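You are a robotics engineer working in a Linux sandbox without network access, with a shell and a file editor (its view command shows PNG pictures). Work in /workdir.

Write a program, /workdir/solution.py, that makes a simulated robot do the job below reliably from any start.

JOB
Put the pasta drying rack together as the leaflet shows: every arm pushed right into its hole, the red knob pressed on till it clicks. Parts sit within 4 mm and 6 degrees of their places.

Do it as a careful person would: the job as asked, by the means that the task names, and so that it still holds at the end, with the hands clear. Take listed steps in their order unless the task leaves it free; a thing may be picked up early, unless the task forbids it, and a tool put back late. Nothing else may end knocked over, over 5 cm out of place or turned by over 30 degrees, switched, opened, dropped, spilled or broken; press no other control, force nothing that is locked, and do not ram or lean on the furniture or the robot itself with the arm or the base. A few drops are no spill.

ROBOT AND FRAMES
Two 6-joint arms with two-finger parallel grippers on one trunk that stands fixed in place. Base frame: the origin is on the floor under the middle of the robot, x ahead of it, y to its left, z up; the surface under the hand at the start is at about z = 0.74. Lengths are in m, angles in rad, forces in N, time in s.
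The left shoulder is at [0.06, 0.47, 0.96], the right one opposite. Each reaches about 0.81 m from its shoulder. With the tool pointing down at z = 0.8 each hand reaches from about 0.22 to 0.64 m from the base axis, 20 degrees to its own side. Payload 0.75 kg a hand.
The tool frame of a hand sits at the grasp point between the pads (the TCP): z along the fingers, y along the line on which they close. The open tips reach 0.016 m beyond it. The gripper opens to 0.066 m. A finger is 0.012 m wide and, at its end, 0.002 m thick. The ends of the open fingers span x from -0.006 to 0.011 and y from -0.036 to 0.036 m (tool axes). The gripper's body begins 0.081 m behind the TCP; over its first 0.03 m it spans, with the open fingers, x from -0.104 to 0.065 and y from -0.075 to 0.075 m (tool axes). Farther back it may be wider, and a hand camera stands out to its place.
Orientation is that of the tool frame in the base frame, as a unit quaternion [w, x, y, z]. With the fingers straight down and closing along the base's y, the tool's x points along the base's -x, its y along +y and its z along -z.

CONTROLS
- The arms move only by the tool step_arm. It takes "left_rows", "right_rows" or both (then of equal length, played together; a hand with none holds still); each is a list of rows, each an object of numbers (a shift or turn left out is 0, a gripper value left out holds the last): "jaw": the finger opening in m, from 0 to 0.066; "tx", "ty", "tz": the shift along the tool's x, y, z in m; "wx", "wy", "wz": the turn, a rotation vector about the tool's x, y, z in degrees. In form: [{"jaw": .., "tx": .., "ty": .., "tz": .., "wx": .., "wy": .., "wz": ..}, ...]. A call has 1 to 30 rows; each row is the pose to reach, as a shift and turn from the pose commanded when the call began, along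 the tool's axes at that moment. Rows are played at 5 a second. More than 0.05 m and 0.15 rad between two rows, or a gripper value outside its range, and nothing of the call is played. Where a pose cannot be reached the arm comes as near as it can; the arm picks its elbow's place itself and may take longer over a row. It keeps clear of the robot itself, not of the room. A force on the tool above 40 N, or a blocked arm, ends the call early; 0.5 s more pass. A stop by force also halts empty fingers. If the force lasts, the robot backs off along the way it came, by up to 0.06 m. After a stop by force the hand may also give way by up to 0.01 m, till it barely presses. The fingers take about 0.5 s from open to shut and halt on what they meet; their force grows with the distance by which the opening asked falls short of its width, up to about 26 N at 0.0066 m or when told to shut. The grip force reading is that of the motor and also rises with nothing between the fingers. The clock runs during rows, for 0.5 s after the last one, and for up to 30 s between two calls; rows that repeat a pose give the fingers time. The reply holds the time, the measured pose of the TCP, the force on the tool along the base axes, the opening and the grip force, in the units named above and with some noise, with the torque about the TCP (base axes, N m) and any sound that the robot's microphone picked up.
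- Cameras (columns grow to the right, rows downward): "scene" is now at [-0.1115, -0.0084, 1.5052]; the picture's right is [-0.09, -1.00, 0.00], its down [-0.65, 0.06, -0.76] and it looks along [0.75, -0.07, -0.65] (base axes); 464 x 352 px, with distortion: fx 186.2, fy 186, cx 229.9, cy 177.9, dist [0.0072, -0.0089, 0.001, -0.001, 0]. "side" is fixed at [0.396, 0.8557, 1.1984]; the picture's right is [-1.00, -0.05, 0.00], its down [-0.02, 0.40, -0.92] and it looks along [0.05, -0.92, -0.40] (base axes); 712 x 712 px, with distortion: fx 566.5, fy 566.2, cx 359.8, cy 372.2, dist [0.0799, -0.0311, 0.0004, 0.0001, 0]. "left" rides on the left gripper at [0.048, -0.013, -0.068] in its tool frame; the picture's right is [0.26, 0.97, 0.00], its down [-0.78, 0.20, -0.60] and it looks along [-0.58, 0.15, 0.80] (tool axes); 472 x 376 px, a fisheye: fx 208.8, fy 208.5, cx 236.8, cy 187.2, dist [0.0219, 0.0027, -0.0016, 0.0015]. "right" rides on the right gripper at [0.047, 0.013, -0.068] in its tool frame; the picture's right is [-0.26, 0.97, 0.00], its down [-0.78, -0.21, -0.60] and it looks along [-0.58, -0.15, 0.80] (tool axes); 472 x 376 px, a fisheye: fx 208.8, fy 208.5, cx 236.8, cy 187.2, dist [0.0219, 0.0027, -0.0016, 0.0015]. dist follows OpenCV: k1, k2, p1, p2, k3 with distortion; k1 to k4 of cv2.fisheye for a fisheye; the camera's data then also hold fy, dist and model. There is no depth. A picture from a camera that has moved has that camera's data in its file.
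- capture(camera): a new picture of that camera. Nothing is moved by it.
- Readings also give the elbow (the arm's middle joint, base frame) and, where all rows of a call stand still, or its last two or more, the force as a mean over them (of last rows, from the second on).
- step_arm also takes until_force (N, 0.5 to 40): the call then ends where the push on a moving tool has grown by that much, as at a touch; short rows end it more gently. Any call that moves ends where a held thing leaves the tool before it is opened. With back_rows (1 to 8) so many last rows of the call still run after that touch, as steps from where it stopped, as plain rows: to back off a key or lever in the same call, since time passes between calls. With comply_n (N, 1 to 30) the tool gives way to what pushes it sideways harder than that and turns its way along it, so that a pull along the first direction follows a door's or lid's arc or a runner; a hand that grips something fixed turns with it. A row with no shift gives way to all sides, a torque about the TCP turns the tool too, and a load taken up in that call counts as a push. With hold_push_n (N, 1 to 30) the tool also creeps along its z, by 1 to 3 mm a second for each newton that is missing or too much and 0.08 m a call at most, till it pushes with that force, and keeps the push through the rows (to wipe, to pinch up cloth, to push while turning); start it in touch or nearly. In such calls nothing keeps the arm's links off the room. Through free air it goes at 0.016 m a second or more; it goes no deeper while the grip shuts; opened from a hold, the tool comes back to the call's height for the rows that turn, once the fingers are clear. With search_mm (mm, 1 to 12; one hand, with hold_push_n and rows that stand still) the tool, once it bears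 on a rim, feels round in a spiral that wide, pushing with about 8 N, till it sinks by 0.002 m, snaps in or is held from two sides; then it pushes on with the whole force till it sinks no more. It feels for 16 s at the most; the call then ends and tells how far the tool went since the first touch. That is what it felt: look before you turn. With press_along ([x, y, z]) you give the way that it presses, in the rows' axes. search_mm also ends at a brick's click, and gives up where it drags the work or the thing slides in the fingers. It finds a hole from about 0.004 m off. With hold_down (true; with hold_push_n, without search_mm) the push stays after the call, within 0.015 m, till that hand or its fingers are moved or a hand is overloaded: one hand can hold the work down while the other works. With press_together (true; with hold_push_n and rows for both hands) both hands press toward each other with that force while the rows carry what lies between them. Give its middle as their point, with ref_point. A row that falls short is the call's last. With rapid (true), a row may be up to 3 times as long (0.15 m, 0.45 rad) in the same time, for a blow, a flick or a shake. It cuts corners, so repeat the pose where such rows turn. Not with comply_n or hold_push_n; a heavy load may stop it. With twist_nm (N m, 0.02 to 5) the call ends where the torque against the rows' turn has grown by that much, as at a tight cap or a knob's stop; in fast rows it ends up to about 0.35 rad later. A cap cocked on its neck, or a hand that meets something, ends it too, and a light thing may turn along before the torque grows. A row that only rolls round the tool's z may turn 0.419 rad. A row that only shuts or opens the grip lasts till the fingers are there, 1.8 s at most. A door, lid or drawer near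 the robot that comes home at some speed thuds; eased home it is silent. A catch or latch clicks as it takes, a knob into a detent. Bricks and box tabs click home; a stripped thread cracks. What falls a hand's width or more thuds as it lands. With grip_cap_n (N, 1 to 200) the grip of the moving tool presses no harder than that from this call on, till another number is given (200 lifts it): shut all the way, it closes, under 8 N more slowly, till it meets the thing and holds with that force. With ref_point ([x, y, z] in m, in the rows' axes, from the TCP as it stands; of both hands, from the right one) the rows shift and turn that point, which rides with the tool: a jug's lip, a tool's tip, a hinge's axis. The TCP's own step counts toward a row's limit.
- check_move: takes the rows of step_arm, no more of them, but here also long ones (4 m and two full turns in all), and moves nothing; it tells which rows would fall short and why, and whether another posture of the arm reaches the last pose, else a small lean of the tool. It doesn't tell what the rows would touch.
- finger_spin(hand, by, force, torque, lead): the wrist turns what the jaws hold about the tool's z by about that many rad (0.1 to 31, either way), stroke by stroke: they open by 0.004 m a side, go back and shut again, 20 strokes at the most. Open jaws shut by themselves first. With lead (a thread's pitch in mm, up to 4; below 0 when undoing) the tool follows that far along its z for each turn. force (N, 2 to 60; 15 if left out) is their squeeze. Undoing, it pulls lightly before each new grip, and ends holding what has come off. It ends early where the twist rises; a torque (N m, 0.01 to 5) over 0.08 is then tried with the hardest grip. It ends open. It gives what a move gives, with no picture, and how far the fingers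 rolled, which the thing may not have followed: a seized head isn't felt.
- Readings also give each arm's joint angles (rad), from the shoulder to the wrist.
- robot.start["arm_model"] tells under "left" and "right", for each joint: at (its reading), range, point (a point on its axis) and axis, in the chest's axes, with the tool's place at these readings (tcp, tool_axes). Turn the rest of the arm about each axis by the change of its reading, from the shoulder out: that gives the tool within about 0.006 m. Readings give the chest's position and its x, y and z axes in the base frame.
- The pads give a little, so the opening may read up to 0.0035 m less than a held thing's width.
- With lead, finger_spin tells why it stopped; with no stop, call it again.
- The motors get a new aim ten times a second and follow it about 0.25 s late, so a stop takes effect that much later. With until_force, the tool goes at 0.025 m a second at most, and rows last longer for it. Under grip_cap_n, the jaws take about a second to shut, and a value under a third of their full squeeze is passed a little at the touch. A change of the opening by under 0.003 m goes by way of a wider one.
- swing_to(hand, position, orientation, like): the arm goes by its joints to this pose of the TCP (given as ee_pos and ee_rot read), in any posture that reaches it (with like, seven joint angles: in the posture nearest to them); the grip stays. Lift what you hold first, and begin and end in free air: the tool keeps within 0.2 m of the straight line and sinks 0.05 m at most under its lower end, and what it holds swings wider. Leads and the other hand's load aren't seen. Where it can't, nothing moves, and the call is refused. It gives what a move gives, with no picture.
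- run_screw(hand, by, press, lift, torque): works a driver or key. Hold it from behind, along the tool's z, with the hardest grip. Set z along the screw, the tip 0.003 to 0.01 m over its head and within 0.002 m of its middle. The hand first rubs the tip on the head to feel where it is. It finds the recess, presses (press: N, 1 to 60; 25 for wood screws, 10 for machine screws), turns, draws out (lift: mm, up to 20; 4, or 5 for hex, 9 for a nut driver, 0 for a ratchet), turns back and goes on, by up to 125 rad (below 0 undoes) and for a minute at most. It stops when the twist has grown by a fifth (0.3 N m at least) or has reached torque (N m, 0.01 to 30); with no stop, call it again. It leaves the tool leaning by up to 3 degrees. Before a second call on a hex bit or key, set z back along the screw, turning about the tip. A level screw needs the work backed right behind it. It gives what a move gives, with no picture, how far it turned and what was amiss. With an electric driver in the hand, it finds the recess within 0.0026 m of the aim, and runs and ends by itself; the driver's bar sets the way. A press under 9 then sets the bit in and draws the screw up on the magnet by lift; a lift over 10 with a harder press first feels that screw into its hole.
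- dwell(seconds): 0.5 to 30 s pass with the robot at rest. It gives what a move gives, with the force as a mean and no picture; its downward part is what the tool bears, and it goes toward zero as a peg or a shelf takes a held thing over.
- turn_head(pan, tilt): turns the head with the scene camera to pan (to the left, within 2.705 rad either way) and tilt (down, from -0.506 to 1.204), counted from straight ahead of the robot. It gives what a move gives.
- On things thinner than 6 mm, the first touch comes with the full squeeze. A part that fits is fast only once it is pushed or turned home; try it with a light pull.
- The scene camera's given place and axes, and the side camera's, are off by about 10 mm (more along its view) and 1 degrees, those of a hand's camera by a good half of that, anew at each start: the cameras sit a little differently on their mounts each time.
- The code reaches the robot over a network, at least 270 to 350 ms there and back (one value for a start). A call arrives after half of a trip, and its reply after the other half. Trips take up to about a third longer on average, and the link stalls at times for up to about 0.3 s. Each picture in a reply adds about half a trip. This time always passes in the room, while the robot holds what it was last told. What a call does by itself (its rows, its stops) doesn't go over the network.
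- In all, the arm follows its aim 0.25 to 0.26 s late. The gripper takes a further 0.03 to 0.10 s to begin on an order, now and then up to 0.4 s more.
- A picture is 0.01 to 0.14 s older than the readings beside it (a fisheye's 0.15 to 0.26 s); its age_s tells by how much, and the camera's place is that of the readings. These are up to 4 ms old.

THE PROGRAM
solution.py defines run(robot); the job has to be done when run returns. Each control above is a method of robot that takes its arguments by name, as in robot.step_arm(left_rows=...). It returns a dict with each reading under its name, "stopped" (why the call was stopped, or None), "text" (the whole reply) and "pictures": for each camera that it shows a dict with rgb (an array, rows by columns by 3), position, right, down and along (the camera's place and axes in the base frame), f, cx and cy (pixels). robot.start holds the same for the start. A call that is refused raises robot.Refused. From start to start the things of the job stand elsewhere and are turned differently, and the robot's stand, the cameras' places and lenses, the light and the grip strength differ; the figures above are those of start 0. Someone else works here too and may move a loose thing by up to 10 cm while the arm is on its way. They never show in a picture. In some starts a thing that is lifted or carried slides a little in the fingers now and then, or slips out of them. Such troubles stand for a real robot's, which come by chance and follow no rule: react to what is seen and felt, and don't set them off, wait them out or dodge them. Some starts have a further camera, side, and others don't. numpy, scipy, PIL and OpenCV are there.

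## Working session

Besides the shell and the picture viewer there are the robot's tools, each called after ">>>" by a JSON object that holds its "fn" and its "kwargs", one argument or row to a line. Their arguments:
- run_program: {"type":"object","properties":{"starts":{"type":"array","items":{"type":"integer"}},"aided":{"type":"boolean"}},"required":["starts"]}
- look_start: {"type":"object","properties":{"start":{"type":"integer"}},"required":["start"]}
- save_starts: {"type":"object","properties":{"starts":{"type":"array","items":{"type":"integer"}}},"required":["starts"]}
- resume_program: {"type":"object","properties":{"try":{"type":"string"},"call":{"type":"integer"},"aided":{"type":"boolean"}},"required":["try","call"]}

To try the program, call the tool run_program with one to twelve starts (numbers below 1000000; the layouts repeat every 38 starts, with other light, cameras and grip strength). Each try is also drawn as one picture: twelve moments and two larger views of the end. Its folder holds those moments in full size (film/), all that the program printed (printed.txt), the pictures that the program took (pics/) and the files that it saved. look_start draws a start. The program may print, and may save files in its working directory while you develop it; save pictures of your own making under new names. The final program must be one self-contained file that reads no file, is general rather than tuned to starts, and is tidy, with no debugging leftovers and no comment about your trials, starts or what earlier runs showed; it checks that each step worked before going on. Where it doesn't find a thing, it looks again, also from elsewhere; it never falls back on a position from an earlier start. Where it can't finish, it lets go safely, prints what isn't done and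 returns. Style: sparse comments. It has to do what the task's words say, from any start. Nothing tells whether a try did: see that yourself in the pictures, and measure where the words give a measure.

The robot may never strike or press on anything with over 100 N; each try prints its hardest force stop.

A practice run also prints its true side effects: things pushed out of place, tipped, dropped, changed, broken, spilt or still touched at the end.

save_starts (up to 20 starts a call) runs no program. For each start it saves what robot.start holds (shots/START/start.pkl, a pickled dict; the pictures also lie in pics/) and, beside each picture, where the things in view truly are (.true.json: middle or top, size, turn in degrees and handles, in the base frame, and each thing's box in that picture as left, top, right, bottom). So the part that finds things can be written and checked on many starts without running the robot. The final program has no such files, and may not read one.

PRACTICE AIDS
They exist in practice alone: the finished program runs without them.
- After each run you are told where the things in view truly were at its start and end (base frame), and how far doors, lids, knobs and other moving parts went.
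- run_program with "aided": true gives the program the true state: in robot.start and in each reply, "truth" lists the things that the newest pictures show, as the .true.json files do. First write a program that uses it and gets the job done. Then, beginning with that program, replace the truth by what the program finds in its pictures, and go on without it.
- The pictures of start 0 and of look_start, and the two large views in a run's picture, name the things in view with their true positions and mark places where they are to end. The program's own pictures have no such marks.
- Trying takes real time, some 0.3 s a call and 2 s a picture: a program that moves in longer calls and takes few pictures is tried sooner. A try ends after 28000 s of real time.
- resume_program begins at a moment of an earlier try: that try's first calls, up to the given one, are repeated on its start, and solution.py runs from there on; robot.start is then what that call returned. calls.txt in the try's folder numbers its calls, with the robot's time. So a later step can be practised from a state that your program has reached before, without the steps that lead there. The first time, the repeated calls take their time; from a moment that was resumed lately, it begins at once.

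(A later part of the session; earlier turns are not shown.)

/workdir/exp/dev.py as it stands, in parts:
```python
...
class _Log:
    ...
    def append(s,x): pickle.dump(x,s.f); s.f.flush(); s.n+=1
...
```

>>> {"fn": "run_program", "kwargs": {
  "starts": [1197,1198,1199,1200,1201,1202,1203,1204,1205,1206,1207,1208],
  "aided": false
}}

```text
start 1197: the program ran to its end; ended at 1269 s after 751 calls; force stops 0; side effects: none; picture: runs/097_start1197/film.png
truly, at the start (base frame, m): rack foot middle [0.369, 0.049, 0.753], turned -135.0 degrees; rack post middle [0.612, 0.345, 0.862], turned -55.0 degrees; drying arm middle [0.292, 0.308, 0.77], turned -90.0 degrees; drying arm middle [0.299, -0.244, 0.77], turned -92.0 degrees; drying arm middle [0.34, 0.307, 0.77], turned -90.0 degrees; drying arm middle [0.347, -0.245, 0.77], turned -92.0 degrees; drying arm middle [0.388, 0.307, 0.77], turned -90.0 degrees; drying arm middle [0.395, -0.247, 0.77], turned -92.0 degrees; drying arm middle [0.436, 0.307, 0.77], turned -90.0 degrees; drying arm middle [0.443, -0.249, 0.77], turned -92.0 degrees; top knob middle [0.6, -0.281, 0.761], turned 13.0 degrees; drying board middle [0.423, -0.248, 0.754], turned -92.0 degrees; drying board middle [0.418, 0.307, 0.756], turned -90.0 degrees
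truly, at the end (base frame, m): rack foot middle [0.455, -0.006, 0.753], turned -126.0 degrees; rack post middle [0.455, -0.006, 0.867], turned -126.0 degrees; drying arm middle [0.465, -0.072, 0.898], turned -82.0 degrees; drying arm middle [0.417, -0.061, 0.848], turned 56.0 degrees; drying arm middle [0.389, -0.015, 0.931], turned -172.0 degrees; drying arm middle [0.401, 0.032, 0.881], turned -35.0 degrees; drying arm middle [0.521, 0.003, 0.865], turned 8.0 degrees; drying arm middle [0.492, 0.049, 0.914], turned 56.0 degrees; drying arm middle [0.446, 0.059, 0.964], turned 98.0 degrees; drying arm middle [0.509, -0.044, 0.947], turned -35.0 degrees; top knob middle [0.455, -0.006, 1.0], turned 7.0 degrees; drying board middle [0.417, 0.307, 0.756], turned -90.0 degrees; drying board middle [0.424, -0.248, 0.754], turned -92.0 degrees
The rack is put together.

start 1198: the program ran to its end; ended at 1192 s after 695 calls; force stops 0; side effects: none; picture: runs/097_start1198/film.png
truly, at the start (base frame, m): rack foot middle [0.411, -0.084, 0.753], turned -13.0 degrees; rack post middle [0.529, 0.305, 0.874], turned -81.0 degrees; drying arm middle [0.349, 0.185, 0.77], turned -76.0 degrees; drying arm middle [0.358, -0.339, 0.77], turned -97.0 degrees; drying arm middle [0.396, 0.196, 0.77], turned -76.0 degrees; drying arm middle [0.405, -0.345, 0.77], turned -97.0 degrees; drying arm middle [0.442, 0.208, 0.77], turned -76.0 degrees; drying arm middle [0.453, -0.351, 0.77], turned -97.0 degrees; drying arm middle [0.489, 0.22, 0.77], turned -76.0 degrees; drying arm middle [0.5, -0.357, 0.77], turned -97.0 degrees; top knob middle [0.631, -0.31, 0.773], turned -115.0 degrees; drying board middle [0.471, 0.215, 0.756], turned -76.0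 degrees
truly, at the end (base frame, m): rack foot middle [0.462, -0.023, 0.753], turned -31.0 degrees; rack post middle [0.462, -0.023, 0.867], turned -121.0 degrees; drying arm middle [0.447, 0.042, 0.964], turned -77.0 degrees; drying arm middle [0.429, -0.081, 0.848], turned 61.0 degrees; drying arm middle [0.397, -0.037, 0.931], turned -167.0 degrees; drying arm middle [0.404, 0.01, 0.881], turned -30.0 degrees; drying arm middle [0.477, -0.087, 0.898], turned 103.0 degrees; drying arm middle [0.494, 0.035, 0.914], turned -119.0 degrees; drying arm middle [0.526, -0.008, 0.865], turned -167.0 degrees; drying arm middle [0.519, -0.055, 0.947], turned -30.0 degrees; top knob middle [0.462, -0.023, 1.0], turned -117.0 degrees; drying board middle [0.481, -0.354, 0.754], turned -97.0 degrees
The rack is put together.

start 1199: the program ran to its end; ended at 1358 s after 784 calls; force stops 0; side effects: none; picture: runs/097_start1199/film.png
truly, at the start (base frame, m): rack foot middle [0.489, 0.042, 0.753], turned 132.0 degrees; rack post middle [0.778, 0.252, 0.862], turned 8.0 degrees; drying arm middle [0.44, 0.308, 0.77], turned -85.0 degrees; drying arm middle [0.451, -0.27, 0.77], turned -90.0 degrees; drying arm middle [0.488, 0.312, 0.77], turned -85.0 degrees; drying arm middle [0.499, -0.27, 0.77], turned -90.0 degrees; drying arm middle [0.536, 0.317, 0.77], turned -85.0 degrees; drying arm middle [0.547, -0.27, 0.77], turned -90.0 degrees; drying arm middle [0.584, 0.321, 0.77], turned -85.0 degrees; drying arm middle [0.595, -0.27, 0.77], turned -90.0 degrees; top knob middle [0.739, -0.27, 0.761], turned -88.0 degrees; drying board middle [0.566, 0.319, 0.756], turned -85.0 degrees; drying board middle [0.575, -0.27, 0.754],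 turned -90.0 degrees
truly, at the end (base frame, m): rack foot middle [0.451, 0.006, 0.753], turned 62.0 degrees; rack post middle [0.451, 0.006, 0.867], turned -117.0 degrees; drying arm middle [0.515, 0.024, 0.865], turned 16.0 degrees; drying arm middle [0.391, 0.035, 0.881], turned -26.0 degrees; drying arm middle [0.469, -0.058, 0.898], turned 106.0 degrees; drying arm middle [0.422, -0.054, 0.848], turned -116.0 degrees; drying arm middle [0.387, -0.013, 0.931], turned 17.0 degrees; drying arm middle [0.482, 0.064, 0.914], turned 62.0 degrees; drying arm middle [0.432, 0.069, 0.964], turned -73.0 degrees; drying arm middle [0.511, -0.023, 0.947], turned -26.0 degrees; top knob middle [0.451, 0.006, 1.0], turned -55.0 degrees
The rack is put together.

start 1200: the program ran to its end; ended at 1342 s after 788 calls; force stops 0; side effects: none; picture: runs/097_start1200/film.png
truly, at the start (base frame, m): rack foot middle [0.502, -0.023, 0.753], turned -55.0 degrees; rack post middle [0.492, 0.182, 0.862], turned 127.0 degrees; drying arm middle [0.33, 0.321, 0.77], turned -87.0 degrees; drying arm middle [0.351, -0.27, 0.77], turned -90.0 degrees; drying arm middle [0.378, 0.324, 0.77], turned -87.0 degrees; drying arm middle [0.399, -0.27, 0.77], turned -90.0 degrees; drying arm middle [0.426, 0.326, 0.77], turned -87.0 degrees; drying arm middle [0.447, -0.27, 0.77], turned -90.0 degrees; drying arm middle [0.474, 0.328, 0.77], turned -87.0 degrees; drying arm middle [0.495, -0.27, 0.77], turned -90.0 degrees; top knob middle [0.617, -0.266, 0.773], turned 28.0 degrees; drying board middle [0.475, -0.27, 0.754], turned -90.0 degrees; drying board middle [0.456, 0.327, 0.756], turned -87.0 degrees
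truly, at the end (base frame, m): rack foot middle [0.464, -0.006, 0.753], turned -166.0 degrees; rack post middle [0.464, -0.006, 0.867], turned 14.0 degrees; drying arm middle [0.529, 0.009, 0.848], turned 13.0 degrees; drying arm middle [0.406, 0.026, 0.865], turned -29.0 degrees; drying arm middle [0.481, -0.07, 0.881], turned -75.0 degrees; drying arm middle [0.496, 0.052, 0.898], turned -119.0 degrees; drying arm middle [0.4, -0.021, 0.914], turned -167.0 degrees; drying arm middle [0.432, -0.064, 0.964], turned -119.0 degrees; drying arm middle [0.449, 0.058, 0.947], turned 103.0 degrees; drying arm middle [0.522, -0.039, 0.931], turned -30.0 degrees; top knob middle [0.464, -0.006, 1.0], turned 12.0 degrees; drying board middle [0.456, 0.327, 0.756], turned -87.0 degrees; drying board middle [0.477, -0.27, 0.754], turned -90.0 degrees
The rack is put together.

start 1201: the program ran to its end; ended at 1237 s after 717 calls; force stops 0; side effects: none; picture: runs/097_start1201/film.png
truly, at the start (base frame, m): rack foot middle [0.415, -0.066, 0.753], turned 38.0 degrees; rack post middle [0.656, -0.019, 0.862], turned -149.0 degrees; drying arm middle [0.311, 0.21, 0.77], turned -85.0 degrees; drying arm middle [0.372, -0.377, 0.77], turned -85.0 degrees; drying arm middle [0.359, 0.215, 0.77], turned -85.0 degrees; drying arm middle [0.42, -0.373, 0.77], turned -85.0 degrees; drying arm middle [0.407, 0.219, 0.77], turned -85.0 degrees; drying arm middle [0.468, -0.369, 0.77], turned -85.0 degrees; drying arm middle [0.455, 0.224, 0.77], turned -85.0 degrees; drying arm middle [0.515, -0.365, 0.77], turned -85.0 degrees; top knob middle [0.591, -0.293, 0.773], turned -100.0 degrees; drying board middle [0.437, 0.222, 0.756], turned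 -85.0 degrees; drying board middle [0.495, -0.367, 0.754], turned -85.0 degrees
truly, at the end (base frame, m): rack foot middle [0.457, -0.004, 0.753], turned 57.0 degrees; rack post middle [0.457, -0.004, 0.867], turned -124.0 degrees; drying arm middle [0.523, 0.008, 0.865], turned 11.0 degrees; drying arm middle [0.423, -0.06, 0.848], turned 58.0 degrees; drying arm middle [0.445, 0.061, 0.964], turned -79.0 degrees; drying arm middle [0.514, -0.039, 0.947], turned 148.0 degrees; drying arm middle [0.392, -0.015, 0.931], turned -170.0 degrees; drying arm middle [0.494, 0.052, 0.914], turned -123.0 degrees; drying arm middle [0.47, -0.069, 0.898], turned 100.0 degrees; drying arm middle [0.401, 0.031, 0.881], turned -32.0 degrees; top knob middle [0.457, -0.004, 1.0], turned -118.0 degrees; drying board middle [0.495, -0.367, 0.754], turned -85.0 degrees
The rack is put together.

start 1202: the program ran to its end; ended at 1194 s after 730 calls; force stops 0; side effects: none; picture: runs/097_start1202/film.png
truly, at the start (base frame, m): rack foot middle [0.463, -0.111, 0.753], turned 108.0 degrees; rack post middle [0.318, 0.054, 0.862], turned 103.0 degrees; drying arm middle [0.319, 0.221, 0.77], turned -96.0 degrees; drying arm middle [0.301, -0.37, 0.77], turned -90.0 degrees; drying arm middle [0.367, 0.215, 0.77], turned -96.0 degrees; drying arm middle [0.349, -0.37, 0.77], turned -90.0 degrees; drying arm middle [0.414, 0.21, 0.77], turned -96.0 degrees; drying arm middle [0.397, -0.37, 0.77], turned -90.0 degrees; drying arm middle [0.462, 0.205, 0.77], turned -96.0 degrees; drying arm middle [0.445, -0.37, 0.77], turned -90.0 degrees; top knob middle [0.611, -0.363, 0.761], turned -164.0 degrees; drying board middle [0.444, 0.207,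 0.756], turned -96.0 degrees; drying board middle [0.425, -0.37, 0.754], turned -90.0 degrees
truly, at the end (base frame, m): rack foot middle [0.459, -0.03, 0.753], turned 16.0 degrees; rack post middle [0.459, -0.03, 0.867], turned 16.0 degrees; drying arm middle [0.523, -0.013, 0.848], turned 14.0 degrees; drying arm middle [0.4, 0.001, 0.865], turned -27.0 degrees; drying arm middle [0.476, -0.094, 0.881], turned -75.0 degrees; drying arm middle [0.49, 0.029, 0.898], turned -118.0 degrees; drying arm middle [0.442, 0.034, 0.947], turned -75.0 degrees; drying arm middle [0.428, -0.088, 0.964], turned 62.0 degrees; drying arm middle [0.395, -0.046, 0.914], turned 14.0 degrees; drying arm middle [0.517, -0.061, 0.931], turned 151.0 degrees; top knob middle [0.459, -0.03, 1.0], turned 180.0 degrees; drying board middle [0.426, -0.37, 0.754], turned -90.0 degrees
The rack is put together.

start 1203: the program ran to its end; ended at 1269 s after 712 calls; force stops 0; side effects: none; picture: runs/097_start1203/film.png
truly, at the start (base frame, m): rack foot middle [0.589, 0.064, 0.753], turned -166.0 degrees; rack post middle [0.309, 0.078, 0.862], turned 120.0 degrees; drying arm middle [0.358, 0.276, 0.77], turned -88.0 degrees; drying arm middle [0.338, -0.298, 0.77], turned -96.0 degrees; drying arm middle [0.406, 0.278, 0.77], turned -88.0 degrees; drying arm middle [0.386, -0.303, 0.77], turned -96.0 degrees; drying arm middle [0.454, 0.279, 0.77], turned -88.0 degrees; drying arm middle [0.434, -0.307, 0.77], turned -96.0 degrees; drying arm middle [0.502, 0.281, 0.77], turned -88.0 degrees; drying arm middle [0.481, -0.312, 0.77], turned -96.0 degrees; top knob middle [0.707, -0.278, 0.758], turned -84.0 degrees; drying board middle [0.484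, 0.28, 0.756], turned -88.0 degrees; drying board middle [0.461, -0.31, 0.754], turned -96.0 degrees
truly, at the end (base frame, m): rack foot middle [0.464, -0.005, 0.753], turned 104.0 degrees; rack post middle [0.464, -0.004, 0.867], turned 14.0 degrees; drying arm middle [0.528, 0.011, 0.848], turned 13.0 degrees; drying arm middle [0.406, 0.029, 0.865], turned -30.0 degrees; drying arm middle [0.45, 0.06, 0.947], turned 102.0 degrees; drying arm middle [0.497, 0.053, 0.898], turned -120.0 degrees; drying arm middle [0.399, -0.02, 0.914], turned 13.0 degrees; drying arm middle [0.431, -0.062, 0.964], turned 60.0 degrees; drying arm middle [0.481, -0.068, 0.881], turned 105.0 degrees; drying arm middle [0.521, -0.037, 0.931], turned -30.0 degrees; top knob middle [0.464, -0.004, 1.0], turned 72.0 degrees; drying board middle [0.463, -0.31, 0.754], turned -96.0 degrees; drying board middle [0.484, 0.28, 0.756], turned -88.0 degrees
The rack is put together.

start 1204: the program ran to its end; ended at 1307 s after 759 calls; force stops 0; side effects: none; picture: runs/097_start1204/film.png
truly, at the start (base frame, m): rack foot middle [0.479, 0.072, 0.753], turned -61.0 degrees; rack post middle [0.306, 0.171, 0.862], turned 121.0 degrees; drying arm middle [0.338, 0.326, 0.77], turned -93.0 degrees; drying arm middle [0.325, -0.238, 0.77], turned -92.0 degrees; drying arm middle [0.386, 0.323, 0.77], turned -93.0 degrees; drying arm middle [0.373, -0.24, 0.77], turned -92.0 degrees; drying arm middle [0.434, 0.321, 0.77], turned -93.0 degrees; drying arm middle [0.421, -0.242, 0.77], turned -92.0 degrees; drying arm middle [0.482, 0.319, 0.77], turned -93.0 degrees; drying arm middle [0.469, -0.244, 0.77], turned -92.0 degrees; top knob middle [0.621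, -0.19, 0.761], turned 121.0 degrees; drying board middle [0.449, -0.243, 0.754], turned -92.0 degrees; drying board middle [0.464, 0.32, 0.756], turned -93.0 degrees
truly, at the end (base frame, m): rack foot middle [0.462, 0.0, 0.753], turned -166.0 degrees; rack post middle [0.462, 0.0, 0.867], turned 15.0 degrees; drying arm middle [0.526, 0.015, 0.848], turned 13.0 degrees; drying arm middle [0.403, 0.032, 0.865], turned -29.0 degrees; drying arm middle [0.398, -0.017, 0.914], turned -165.0 degrees; drying arm middle [0.428, -0.057, 0.964], turned 60.0 degrees; drying arm middle [0.477, -0.065, 0.881], turned -77.0 degrees; drying arm middle [0.493, 0.058, 0.898], turned -118.0 degrees; drying arm middle [0.447, 0.064, 0.947], turned 103.0 degrees; drying arm middle [0.518, -0.035, 0.931], turned -32.0 degrees; top knob middle [0.462, 0.0, 1.0], turned 120.0 degrees; drying board middle [0.463, 0.32, 0.756], turned -93.0 degrees; drying board middle [0.449, -0.243, 0.754], turned -92.0 degrees
The rack is put together.

start 1205: the program ran to its end; ended at 1473 s after 868 calls; force stops 0; side effects: none; picture: runs/097_start1205/film.png
truly, at the start (base frame, m): rack foot middle [0.479, 0.056, 0.753], turned -96.0 degrees; rack post middle [0.661, 0.163, 0.862], turned 86.0 degrees; drying arm middle [0.312, 0.261, 0.77], turned -82.0 degrees; drying arm middle [0.327, -0.294, 0.77], turned -97.0 degrees; drying arm middle [0.36, 0.267, 0.77], turned -82.0 degrees; drying arm middle [0.374, -0.3, 0.77], turned -97.0 degrees; drying arm middle [0.407, 0.273, 0.77], turned -82.0 degrees; drying arm middle [0.422, -0.306, 0.77], turned -97.0 degrees; drying arm middle [0.455, 0.28, 0.77], turned -82.0 degrees; drying arm middle [0.469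, -0.312, 0.77], turned -97.0 degrees; top knob middle [0.595, -0.385, 0.773], turned 179.0 degrees; drying board middle [0.437, 0.277, 0.756], turned -82.0 degrees; drying board middle [0.449, -0.31, 0.754], turned -97.0 degrees
truly, at the end (base frame, m): rack foot middle [0.459, 0.006, 0.753], turned -160.0 degrees; rack post middle [0.459, 0.006, 0.867], turned 20.0 degrees; drying arm middle [0.522, 0.028, 0.848], turned 19.0 degrees; drying arm middle [0.398, 0.033, 0.865], turned -24.0 degrees; drying arm middle [0.438, 0.069, 0.947], turned 108.0 degrees; drying arm middle [0.487, 0.066, 0.898], turned -115.0 degrees; drying arm middle [0.396, -0.015, 0.914], turned -161.0 degrees; drying arm middle [0.432, -0.054, 0.964], turned 66.0 degrees; drying arm middle [0.48, -0.057, 0.881], turned 108.0 degrees; drying arm middle [0.519, -0.021, 0.931], turned -24.0 degrees; top knob middle [0.459, 0.006, 1.0], turned 65.0 degrees; drying board middle [0.451, -0.31, 0.754], turned -97.0 degrees; drying board middle [0.437, 0.277, 0.756], turned -82.0 degrees
The rack is put together.

start 1206: the program ran to its end; ended at 1307 s after 767 calls; force stops 0; side effects: none; picture: runs/097_start1206/film.png
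truly, at the start (base frame, m): rack foot middle [0.53, -0.04, 0.753], turned 92.0 degrees; rack post middle [0.456, 0.124, 0.862], turned -46.0 degrees; drying arm middle [0.281, 0.271, 0.77], turned -89.0 degrees; drying arm middle [0.301, -0.32, 0.77], turned -90.0 degrees; drying arm middle [0.329, 0.272, 0.77], turned -89.0 degrees; drying arm middle [0.349, -0.32, 0.77], turned -90.0 degrees; drying arm middle [0.377, 0.272, 0.77], turned -89.0 degrees; drying arm middle [0.397, -0.32, 0.77], turned -90.0 degrees; drying arm middle [0.425, 0.273, 0.77], turned -89.0 degrees; drying arm middle [0.445, -0.32, 0.77], turned -90.0 degrees; top knob middle [0.555, -0.375, 0.773], turned 158.0 degrees; drying board middle [0.407, 0.273, 0.756], turned -89.0 degrees; drying board middle [0.425, -0.32, 0.754], turned -90.0 degrees
truly, at the end (base frame, m): rack foot middle [0.461, -0.009, 0.753], turned 58.0 degrees; rack post middle [0.461, -0.01, 0.867], turned -122.0 degrees; drying arm middle [0.526, 0.003, 0.865], turned 11.0 degrees; drying arm middle [0.495, 0.047, 0.914], turned -121.0 degrees; drying arm middle [0.474, -0.074, 0.898], turned -79.0 degrees; drying arm middle [0.518, -0.043, 0.947], turned 149.0 degrees; drying arm middle [0.446, 0.055, 0.964], turned 103.0 degrees; drying arm middle [0.427, -0.066, 0.848], turned 59.0 degrees; drying arm middle [0.396, -0.022, 0.931], turned -169.0 degrees; drying arm middle [0.406, 0.027, 0.881], turned -33.0 degrees; top knob middle [0.461, -0.01, 1.0], turned 124.0 degrees; drying board middle [0.427, -0.32, 0.754], turned -90.0 degrees; drying board middle [0.404, 0.273, 0.756], turned -89.0 degrees
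The rack is put together.

start 1207: the program ran to its end; ended at 1229 s after 737 calls; force stops 0; side effects: none; picture: runs/097_start1207/film.png
truly, at the start (base frame, m): rack foot middle [0.399, -0.036, 0.753], turned 67.0 degrees; rack post middle [0.273, 0.133, 0.862], turned -137.0 degrees; drying arm middle [0.308, 0.274, 0.77], turned -89.0 degrees; drying arm middle [0.301, -0.32, 0.77], turned -90.0 degrees; drying arm middle [0.356, 0.275, 0.77], turned -89.0 degrees; drying arm middle [0.349, -0.32, 0.77], turned -90.0 degrees; drying arm middle [0.404, 0.276, 0.77], turned -89.0 degrees; drying arm middle [0.397, -0.32, 0.77], turned -90.0 degrees; drying arm middle [0.452, 0.277, 0.77], turned -89.0 degrees; drying arm middle [0.445, -0.32, 0.77], turned -90.0 degrees; top knob middle [0.554, -0.26, 0.773], turned -56.0 degrees; drying board middle [0.434, 0.277, 0.756], turned -89.0 degrees; drying board middle [0.425, -0.32, 0.754], turned -90.0 degrees
truly, at the end (base frame, m): rack foot middle [0.453, 0.002, 0.753], turned 63.0 degrees; rack post middle [0.453, 0.002, 0.867], turned -117.0 degrees; drying arm middle [0.472, -0.062, 0.898], turned -74.0 degrees; drying arm middle [0.423, -0.057, 0.848], turned 63.0 degrees; drying arm middle [0.39, -0.017, 0.931], turned 17.0 degrees; drying arm middle [0.485, 0.06, 0.914], turned -119.0 degrees; drying arm middle [0.517, 0.021, 0.865], turned 16.0 degrees; drying arm middle [0.513, -0.027, 0.947], turned 154.0 degrees; drying arm middle [0.434, 0.065, 0.964], turned 107.0 degrees; drying arm middle [0.393, 0.031, 0.881], turned -25.0 degrees; top knob middle [0.453, 0.002, 1.0], turned -102.0 degrees; drying board middle [0.425, -0.32, 0.754], turned -90.0 degrees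; drying board middle [0.433, 0.277, 0.756], turned -89.0 degrees
The rack is put together.

start 1208: the program ran to its end; ended at 1273 s after 728 calls; force stops 0; side effects: none; picture: runs/097_start1208/film.png
truly, at the start (base frame, m): rack foot middle [0.433, 0.023, 0.753], turned -39.0 degrees; rack post middle [0.514, 0.197, 0.862], turned 94.0 degrees; drying arm middle [0.349, 0.33, 0.77], turned -90.0 degrees; drying arm middle [0.375, -0.248, 0.77], turned -97.0 degrees; drying arm middle [0.397, 0.33, 0.77], turned -90.0 degrees; drying arm middle [0.423, -0.253, 0.77], turned -97.0 degrees; drying arm middle [0.445, 0.33, 0.77], turned -90.0 degrees; drying arm middle [0.471, -0.259, 0.77], turned -97.0 degrees; drying arm middle [0.493, 0.33, 0.77], turned -90.0 degrees; drying arm middle [0.518, -0.264, 0.77], turned -97.0 degrees; top knob middle [0.623, -0.289, 0.773], turned 30.0 degrees; drying board middle [0.475, 0.33, 0.756], turned -90.0 degrees; drying board middle [0.499, -0.262, 0.754], turned -97.0 degrees
truly, at the end (base frame, m): rack foot middle [0.468, -0.005, 0.753], turned -168.0 degrees; rack post middle [0.468, -0.005, 0.867], turned 12.0 degrees; drying arm middle [0.534, 0.008, 0.848], turned 11.0 degrees; drying arm middle [0.411, 0.029, 0.865], turned -31.0 degrees; drying arm middle [0.482, -0.07, 0.881], turned -78.0 degrees; drying arm middle [0.504, 0.051, 0.898], turned -123.0 degrees; drying arm middle [0.403, -0.017, 0.914], turned -169.0 degrees; drying arm middle [0.432, -0.06, 0.964], turned -123.0 degrees; drying arm middle [0.456, 0.06, 0.947], turned 101.0 degrees; drying arm middle [0.524, -0.041, 0.931], turned -33.0 degrees; top knob middle [0.468, -0.005, 1.0], turned -101.0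 degrees; drying board middle [0.473, 0.331, 0.756], turned -90.0 degrees
The rack is put together.
```

```bash
cd /workdir && cat tools/endcheck.py && python3 tools/endcheck.py <<'E'
1197 0.455 -0.006 0.867 -126 | 0.465 -0.072 0.898 -82; 0.417 -0.061 0.848 56; 0.389 -0.015 0.931 -172; 0.401 0.032 0.881 -35; 0.521 0.003 0.865 8; 0.492 0.049 0.914 56; 0.446 0.059 0.964 98; 0.509 -0.044 0.947 -35 | 0.455 -0.006 1.0
1198 0.462 -0.023 0.867 -121 | 0.447 0.042 0.964 -77; 0.429 -0.081 0.848 61; 0.397 -0.037 0.931 -167; 0.404 0.01 0.881 -30; 0.477 -0.087 0.898 103; 0.494 0.035 0.914 -119; 0.526 -0.008 0.865 -167; 0.519 -0.055 0.947 -30 | 0.462 -0.023 1.0
1199 0.451 0.006 0.867 -117 | 0.515 0.024 0.865 16; 0.391 0.035 0.881 -26; 0.469 -0.058 0.898 106; 0.422 -0.054 0.848 -116; 0.387 -0.013 0.931 17; 0.482 0.064 0.914 62; 0.432 0.069 0.964 -73; 0.511 -0.023 0.947 -26 | 0.451 0.006 1.0
1200 0.464 -0.006 0.867 14 | 0.529 0.009 0.848 13; 0.406 0.026 0.865 -29; 0.481 -0.07 0.881 -75; 0.496 0.052 0.898 -119; 0.4 -0.021 0.914 -167; 0.432 -0.064 0.964 -119; 0.449 0.058 0.947 103; 0.522 -0.039 0.931 -30 | 0.464 -0.006 1.0
1201 0.457 -0.004 0.867 -124 | 0.523 0.008 0.865 11; 0.423 -0.06 0.848 58; 0.445 0.061 0.964 -79; 0.514 -0.039 0.947 148; 0.392 -0.015 0.931 -170; 0.494 0.052 0.914 -123; 0.47 -0.069 0.898 100; 0.401 0.031 0.881 -32 | 0.457 -0.004 1.0
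1202 0.459 -0.03 0.867 16 | 0.523 -0.013 0.848 14; 0.4 0.001 0.865 -27; 0.476 -0.094 0.881 -75; 0.49 0.029 0.898 -118; 0.442 0.034 0.947 -75; 0.428 -0.088 0.964 62; 0.395 -0.046 0.914 14; 0.517 -0.061 0.931 151 | 0.459 -0.03 1.0
1203 0.464 -0.004 0.867 14 | 0.528 0.011 0.848 13; 0.406 0.029 0.865 -30; 0.45 0.06 0.947 102; 0.497 0.053 0.898 -120; 0.399 -0.02 0.914 13; 0.431 -0.062 0.964 60; 0.481 -0.068 0.881 105; 0.521 -0.037 0.931 -30 | 0.464 -0.004 1.0
1204 0.462 0.0 0.867 15 | 0.526 0.015 0.848 13; 0.403 0.032 0.865 -29; 0.398 -0.017 0.914 -165; 0.428 -0.057 0.964 60; 0.477 -0.065 0.881 -77; 0.493 0.058 0.898 -118; 0.447 0.064 0.947 103; 0.518 -0.035 0.931 -32 | 0.462 0.0 1.0
1205 0.459 0.006 0.867 20 | 0.522 0.028 0.848 19; 0.398 0.033 0.865 -24; 0.438 0.069 0.947 108; 0.487 0.066 0.898 -115; 0.396 -0.015 0.914 -161; 0.432 -0.054 0.964 66; 0.48 -0.057 0.881 108; 0.519 -0.021 0.931 -24 | 0.459 0.006 1.0
1206 0.461 -0.01 0.867 -122 | 0.526 0.003 0.865 11; 0.495 0.047 0.914 -121; 0.474 -0.074 0.898 -79; 0.518 -0.043 0.947 149; 0.446 0.055 0.964 103; 0.427 -0.066 0.848 59; 0.396 -0.022 0.931 -169; 0.406 0.027 0.881 -33 | 0.461 -0.01 1.0
1207 0.453 0.002 0.867 -117 | 0.472 -0.062 0.898 -74; 0.423 -0.057 0.848 63; 0.39 -0.017 0.931 17; 0.485 0.06 0.914 -119; 0.517 0.021 0.865 16; 0.513 -0.027 0.947 154; 0.434 0.065 0.964 107; 0.393 0.031 0.881 -25 | 0.453 0.002 1.0
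1208 0.468 -0.005 0.867 12 | 0.534 0.008 0.848 11; 0.411 0.029 0.865 -31; 0.482 -0.07 0.881 -78; 0.504 0.051 0.898 -123; 0.403 -0.017 0.914 -169; 0.432 -0.06 0.964 -123; 0.456 0.06 0.947 101; 0.524 -0.041 0.931 -33 | 0.468 -0.005 1.0
E
cmp solution.py tmp/solution_097.py && echo same; ls runs/097_start1205; for d in runs/097_start*; do echo $d $(grep -c . $d/calls.txt) $(grep -ci "thud" $d/calls.txt) $(cat $d/printed.txt | head -3); done; head -5 runs/097_start1205/calls.txt
```

```text
# usage: endcheck.py < lines "start post_x post_y post_z yaw | x y z yaw ; ... | knob x y z"
import sys,numpy as np
for line in sys.stdin:
    if not line.strip(): continue
    a,b,c=line.split('|'); a=np.array(a.split(),float); D=np.array([r.split() for r in b.split(';')],float); k=np.array(c.split(),float)
    D=D[D[:,2].argsort()]; az=np.radians(a[4]+135*np.arange(8))
    want=np.c_[a[1]+.065*np.cos(az),a[2]+.065*np.sin(az),.848+.0166*np.arange(8)]
    off=np.linalg.norm(D[:,:3]-want,axis=1)*1000; ang=(D[:,3]-np.degrees(az)+90)%180-90
    print(int(a[0]),'n',len(D),'max off %.1f mm'%off.max(),'max radial %.1f'%(1000*(np.linalg.norm(D[:,:2]-a[1:3],axis=1)-.065)).max(),'max angle %.0f'%np.abs(ang).max(),'post z',a[3],'knob %.1f mm'%(1000*np.linalg.norm(k-[a[1],a[2],1.0])))
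1197 n 8 max off 2.7 mm max radial 1.9 max angle 2 post z 0.867 knob 0.0 mm
1198 n 8 max off 2.7 mm max radial 1.7 max angle 2 post z 0.867 knob 0.0 mm
1199 n 8 max off 3.0 mm max radial 1.8 max angle 2 post z 0.867 knob 0.0 mm
1200 n 8 max off 2.7 mm max radial 1.7 max angle 2 post z 0.867 knob 0.0 mm
1201 n 8 max off 3.4 mm max radial 2.1 max angle 2 post z 0.867 knob 0.0 mm
1202 n 8 max off 2.5 mm max radial 1.6 max angle 2 post z 0.867 knob 0.0 mm
1203 n 8 max off 2.4 mm max radial 1.9 max angle 2 post z 0.867 knob 0.0 mm
1204 n 8 max off 2.9 mm max radial 2.1 max angle 2 post z 0.867 knob 0.0 mm
1205 n 8 max off 2.4 mm max radial 1.7 max angle 2 post z 0.867 knob 0.0 mm
1206 n 8 max off 3.1 mm max radial 1.7 max angle 2 post z 0.867 knob 0.0 mm
1207 n 8 max off 2.5 mm max radial 1.8 max angle 2 post z 0.867 knob 0.0 mm
1208 n 8 max off 2.9 mm max radial 2.3 max angle 2 post z 0.867 knob 0.0 mm
same
calls.txt
film
film.png
pics
printed.txt
solution.py
runs/097_start1197 751 0 The rack is put together.
runs/097_start1198 695 0 The rack is put together.
runs/097_start1199 784 0 The rack is put together.
runs/097_start1200 788 0 The rack is put together.
runs/097_start1201 716 0 The rack is put together.
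runs/097_start1202 730 0 The rack is put together.
runs/097_start1203 712 0 The rack is put together.
runs/097_start1204 759 0 The rack is put together.
runs/097_start1205 868 0 The rack is put together.
runs/097_start1206 767 0 The rack is put together.
runs/097_start1207 737 0 The rack is put together.
runs/097_start1208 728 0 The rack is put together.
1 1.6 s step_arm
2 3.1 s step_arm
3 4.8 s swing_to
4 6.6 s swing_to
5 8.5 s swing_to
```

View /workdir/runs/097_start1205/film.png

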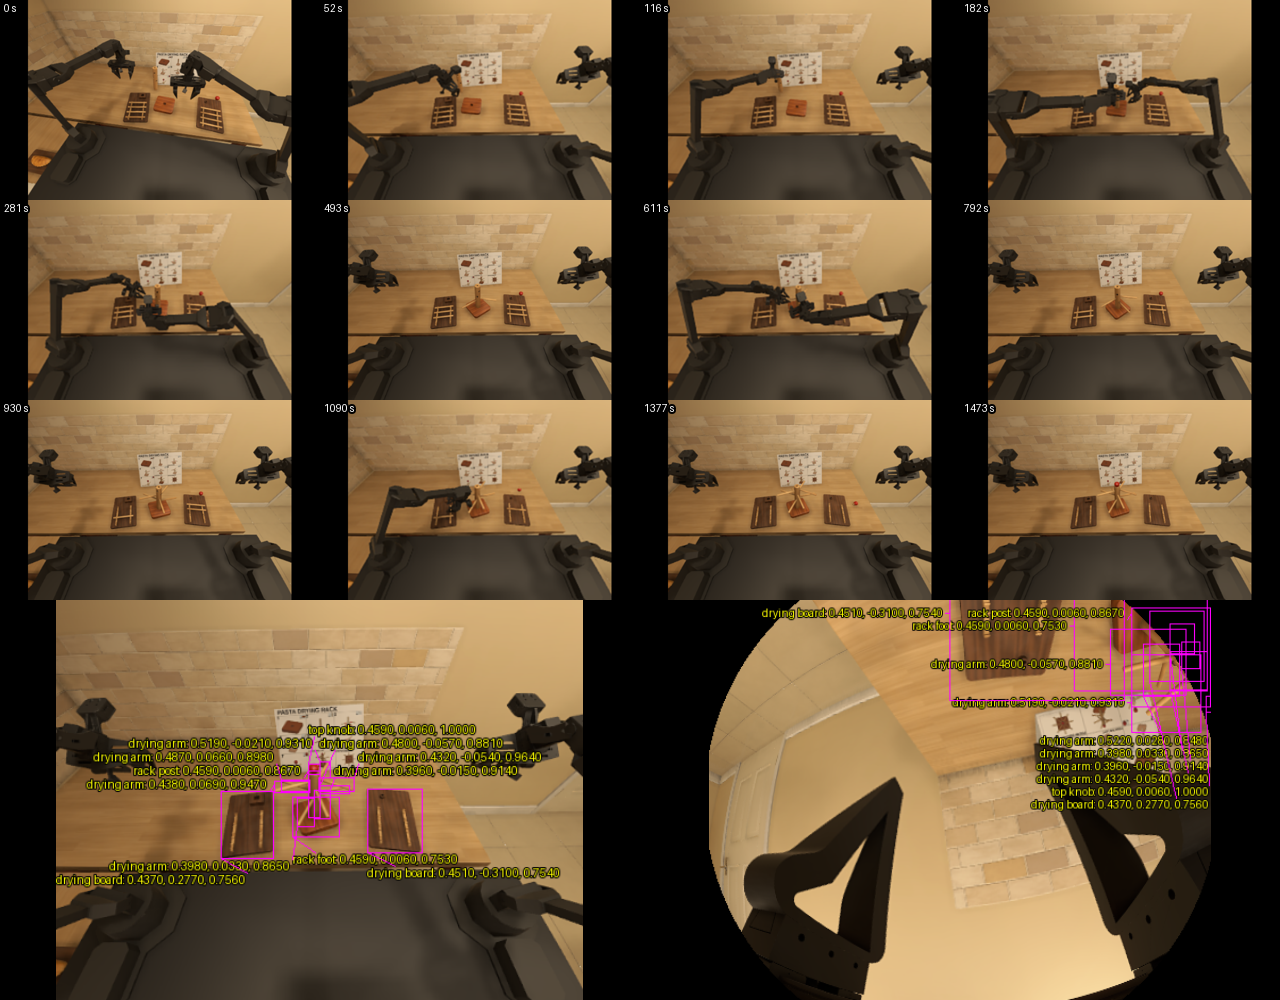

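```bash
cd /workdir && for d in runs/097_start*; do echo $d scenes $(ls $d/pics | grep -c "scene.png") pics $(ls $d/pics | grep -c png) heads $(grep -c turn_head $d/calls.txt); done; ls runs/097_start1205/pics | grep png | tail -60 | tr '\n' ' '; cat tmp/r2.py
```

```text
runs/097_start1197 scenes 14 pics 207 heads 1
runs/097_start1198 scenes 14 pics 192 heads 1
runs/097_start1199 scenes 15 pics 216 heads 1
runs/097_start1200 scenes 15 pics 209 heads 1
runs/097_start1201 scenes 14 pics 198 heads 1
runs/097_start1202 scenes 14 pics 198 heads 1
runs/097_start1203 scenes 15 pics 193 heads 1
runs/097_start1204 scenes 14 pics 199 heads 1
runs/097_start1205 scenes 17 pics 224 heads 1
runs/097_start1206 scenes 14 pics 202 heads 1
runs/097_start1207 scenes 14 pics 197 heads 1
runs/097_start1208 scenes 15 pics 196 heads 1
695_right.png 706_right.png 713_left.png 716_left.png 718_left.png 724_left.png 728_right.png 732_left.png 733_right.png 735_left.png 736_right.png 738_left.png 739_right.png 747_right.png 749_right.png 752_right.png 754_right.png 756_right.png 762_left.png 768_scene.png 772_right.png 776_right.png 778_right.png 784_right.png 789_left.png 794_right.png 795_left.png 797_right.png 798_left.png 806_left.png 809_left.png 811_left.png 813_left.png 820_right.png 827_scene.png 831_right.png 835_right.png 836_right.png 838_right.png 847_right.png 849_right.png 860_scene.png 863_right.png 869_right.png 870_right.png 872_right.png 878_scene.png 881_right.png 884_right.png 886_right.png 887_right.png 889_right.png 895_right.png 898_left.png 902_right.png 903_left.png 905_right.png 906_left.png 914_left.png 921_left.png import sys,cv2,numpy as np
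run=sys.argv[1]; names=sys.argv[2:]
ims=[cv2.imread(f'/workdir/runs/{run}/pics/{n}.png') for n in names]
h,w=376,472; cols=3
S=np.zeros(((len(ims)+cols-1)//cols*h,cols*w,3),np.uint8)
for k,(im,n) in enumerate(zip(ims,names)):
    cv2.putText(im,n,(3,14),0,0.5,(0,255,0),1)
    S[k//cols*h:k//cols*h+im.shape[0],k%cols*w:k%cols*w+im.shape[1]]=im
cv2.imwrite('/workdir/tmp/a.png',S)
```

```bash
cd /workdir && python3 tmp/r2.py 097_start1205 827_scene 831_right 835_right 838_right 847_right 849_right 860_scene 863_right 869_right 872_right 878_scene 881_right; for r in 1199 1200 1203 1205 1208 1197; do echo $r $(ls runs/097_start$r/pics | grep scene.png | cut -d_ -f1 | tr '\n' ' '); done
```

```text
1199 000 014 048 065 066 116 198 282 337 420 500 595 670 734 794
1200 000 014 052 069 070 127 246 252 343 425 506 584 638 729 803
1203 000 014 050 069 070 121 180 237 317 401 479 533 624 680 712
1205 000 013 048 065 066 135 253 259 337 440 525 610 687 768 827 860 878
1208 000 014 051 068 069 130 219 298 383 463 541 594 673 726 742
1197 000 014 051 068 069 127 212 302 384 466 539 616 670 758
```

View /workdir/tmp/a.png

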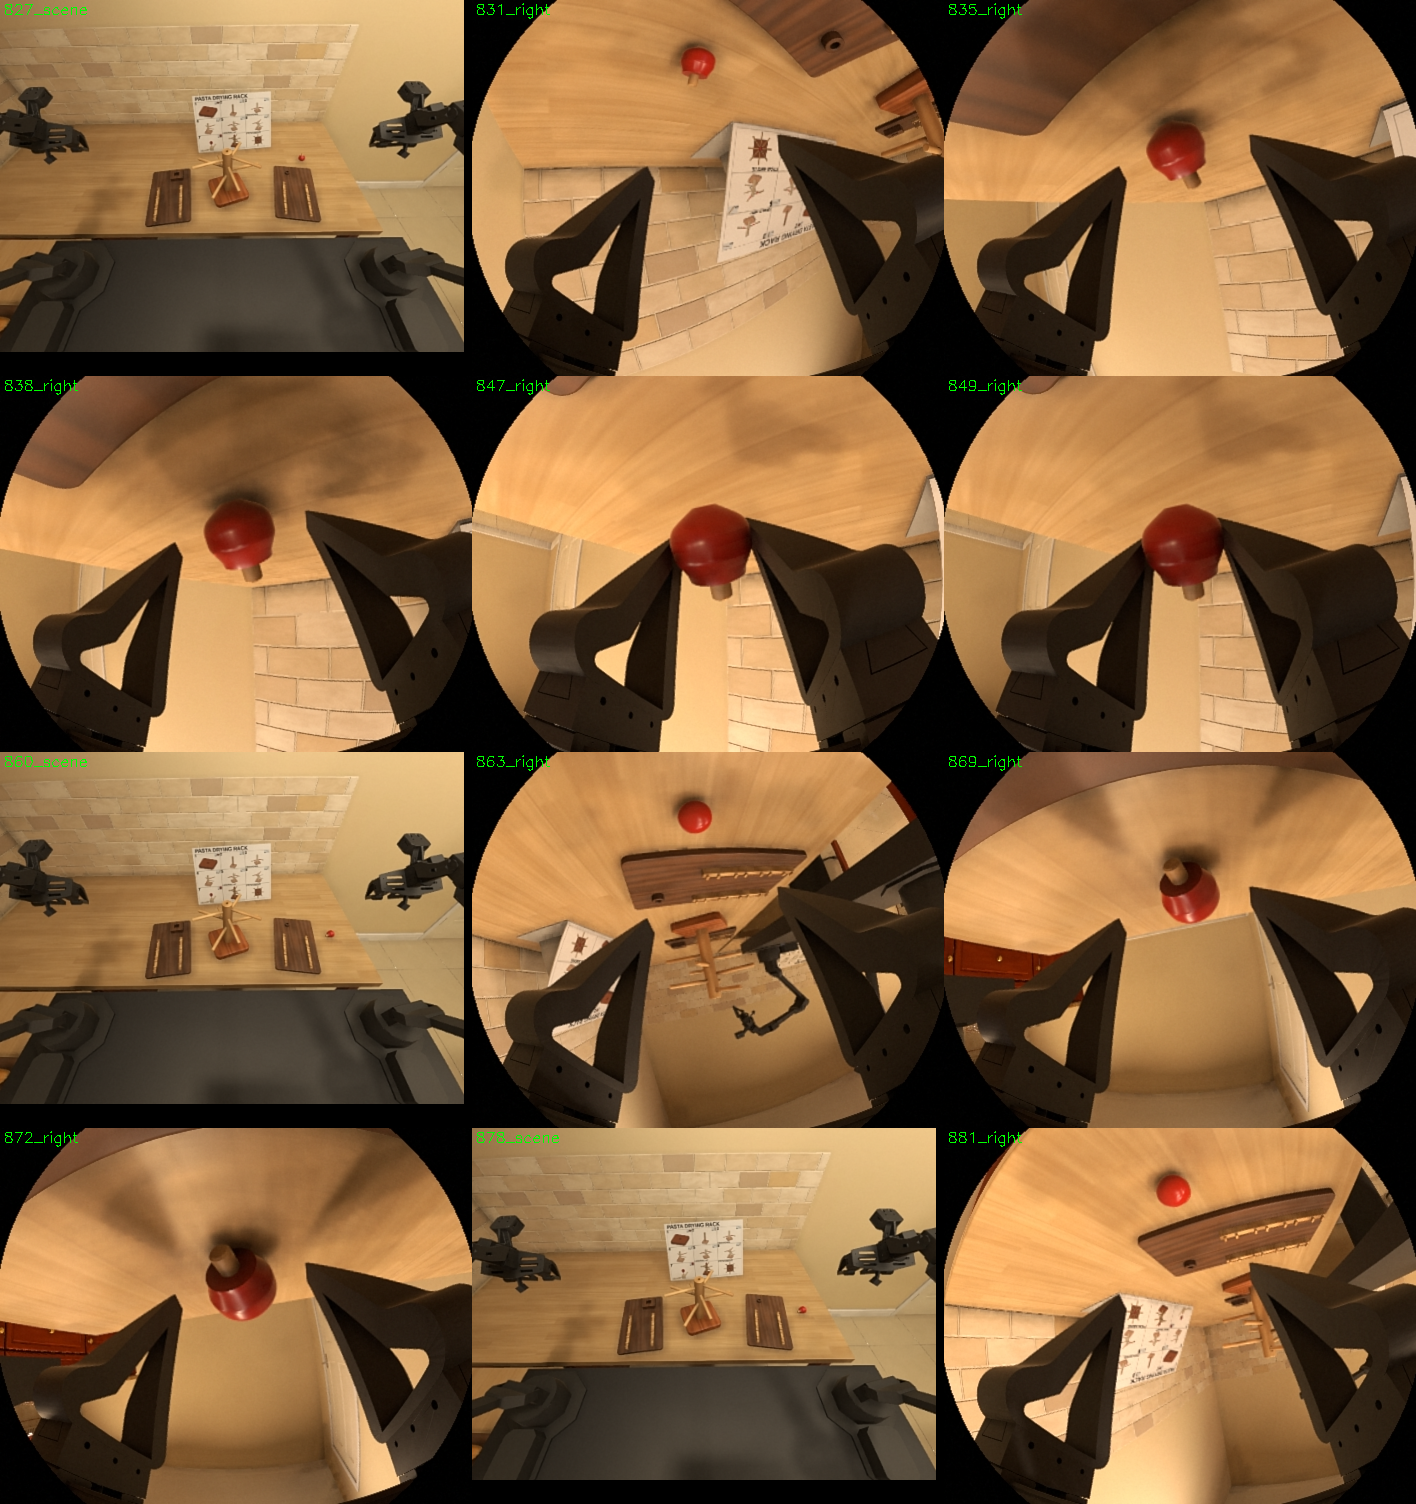

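```bash
cd /workdir && python3 - <<'E'
import glob,cv2,numpy as np,os
rows=[]
for run,end in (('1199',794),('1200',252),('1205',259),('1203',712),('1208',742)):
    ps=sorted(glob.glob(f'runs/097_start{run}/pics/*.png'))
    ps=[p for p in ps if int(os.path.basename(p)[:3])<=end][-5:]
    ims=[]
    for p in ps:
        im=cv2.resize(cv2.imread(p),(330,262),interpolation=cv2.INTER_AREA); cv2.putText(im,run+' '+os.path.basename(p)[:-4],(3,14),0,0.5,(0,255,0),1); ims.append(im)
    rows.append(np.hstack(ims))
cv2.imwrite('tmp/a.png',np.vstack(rows))
E
```

```text
(no output)
```

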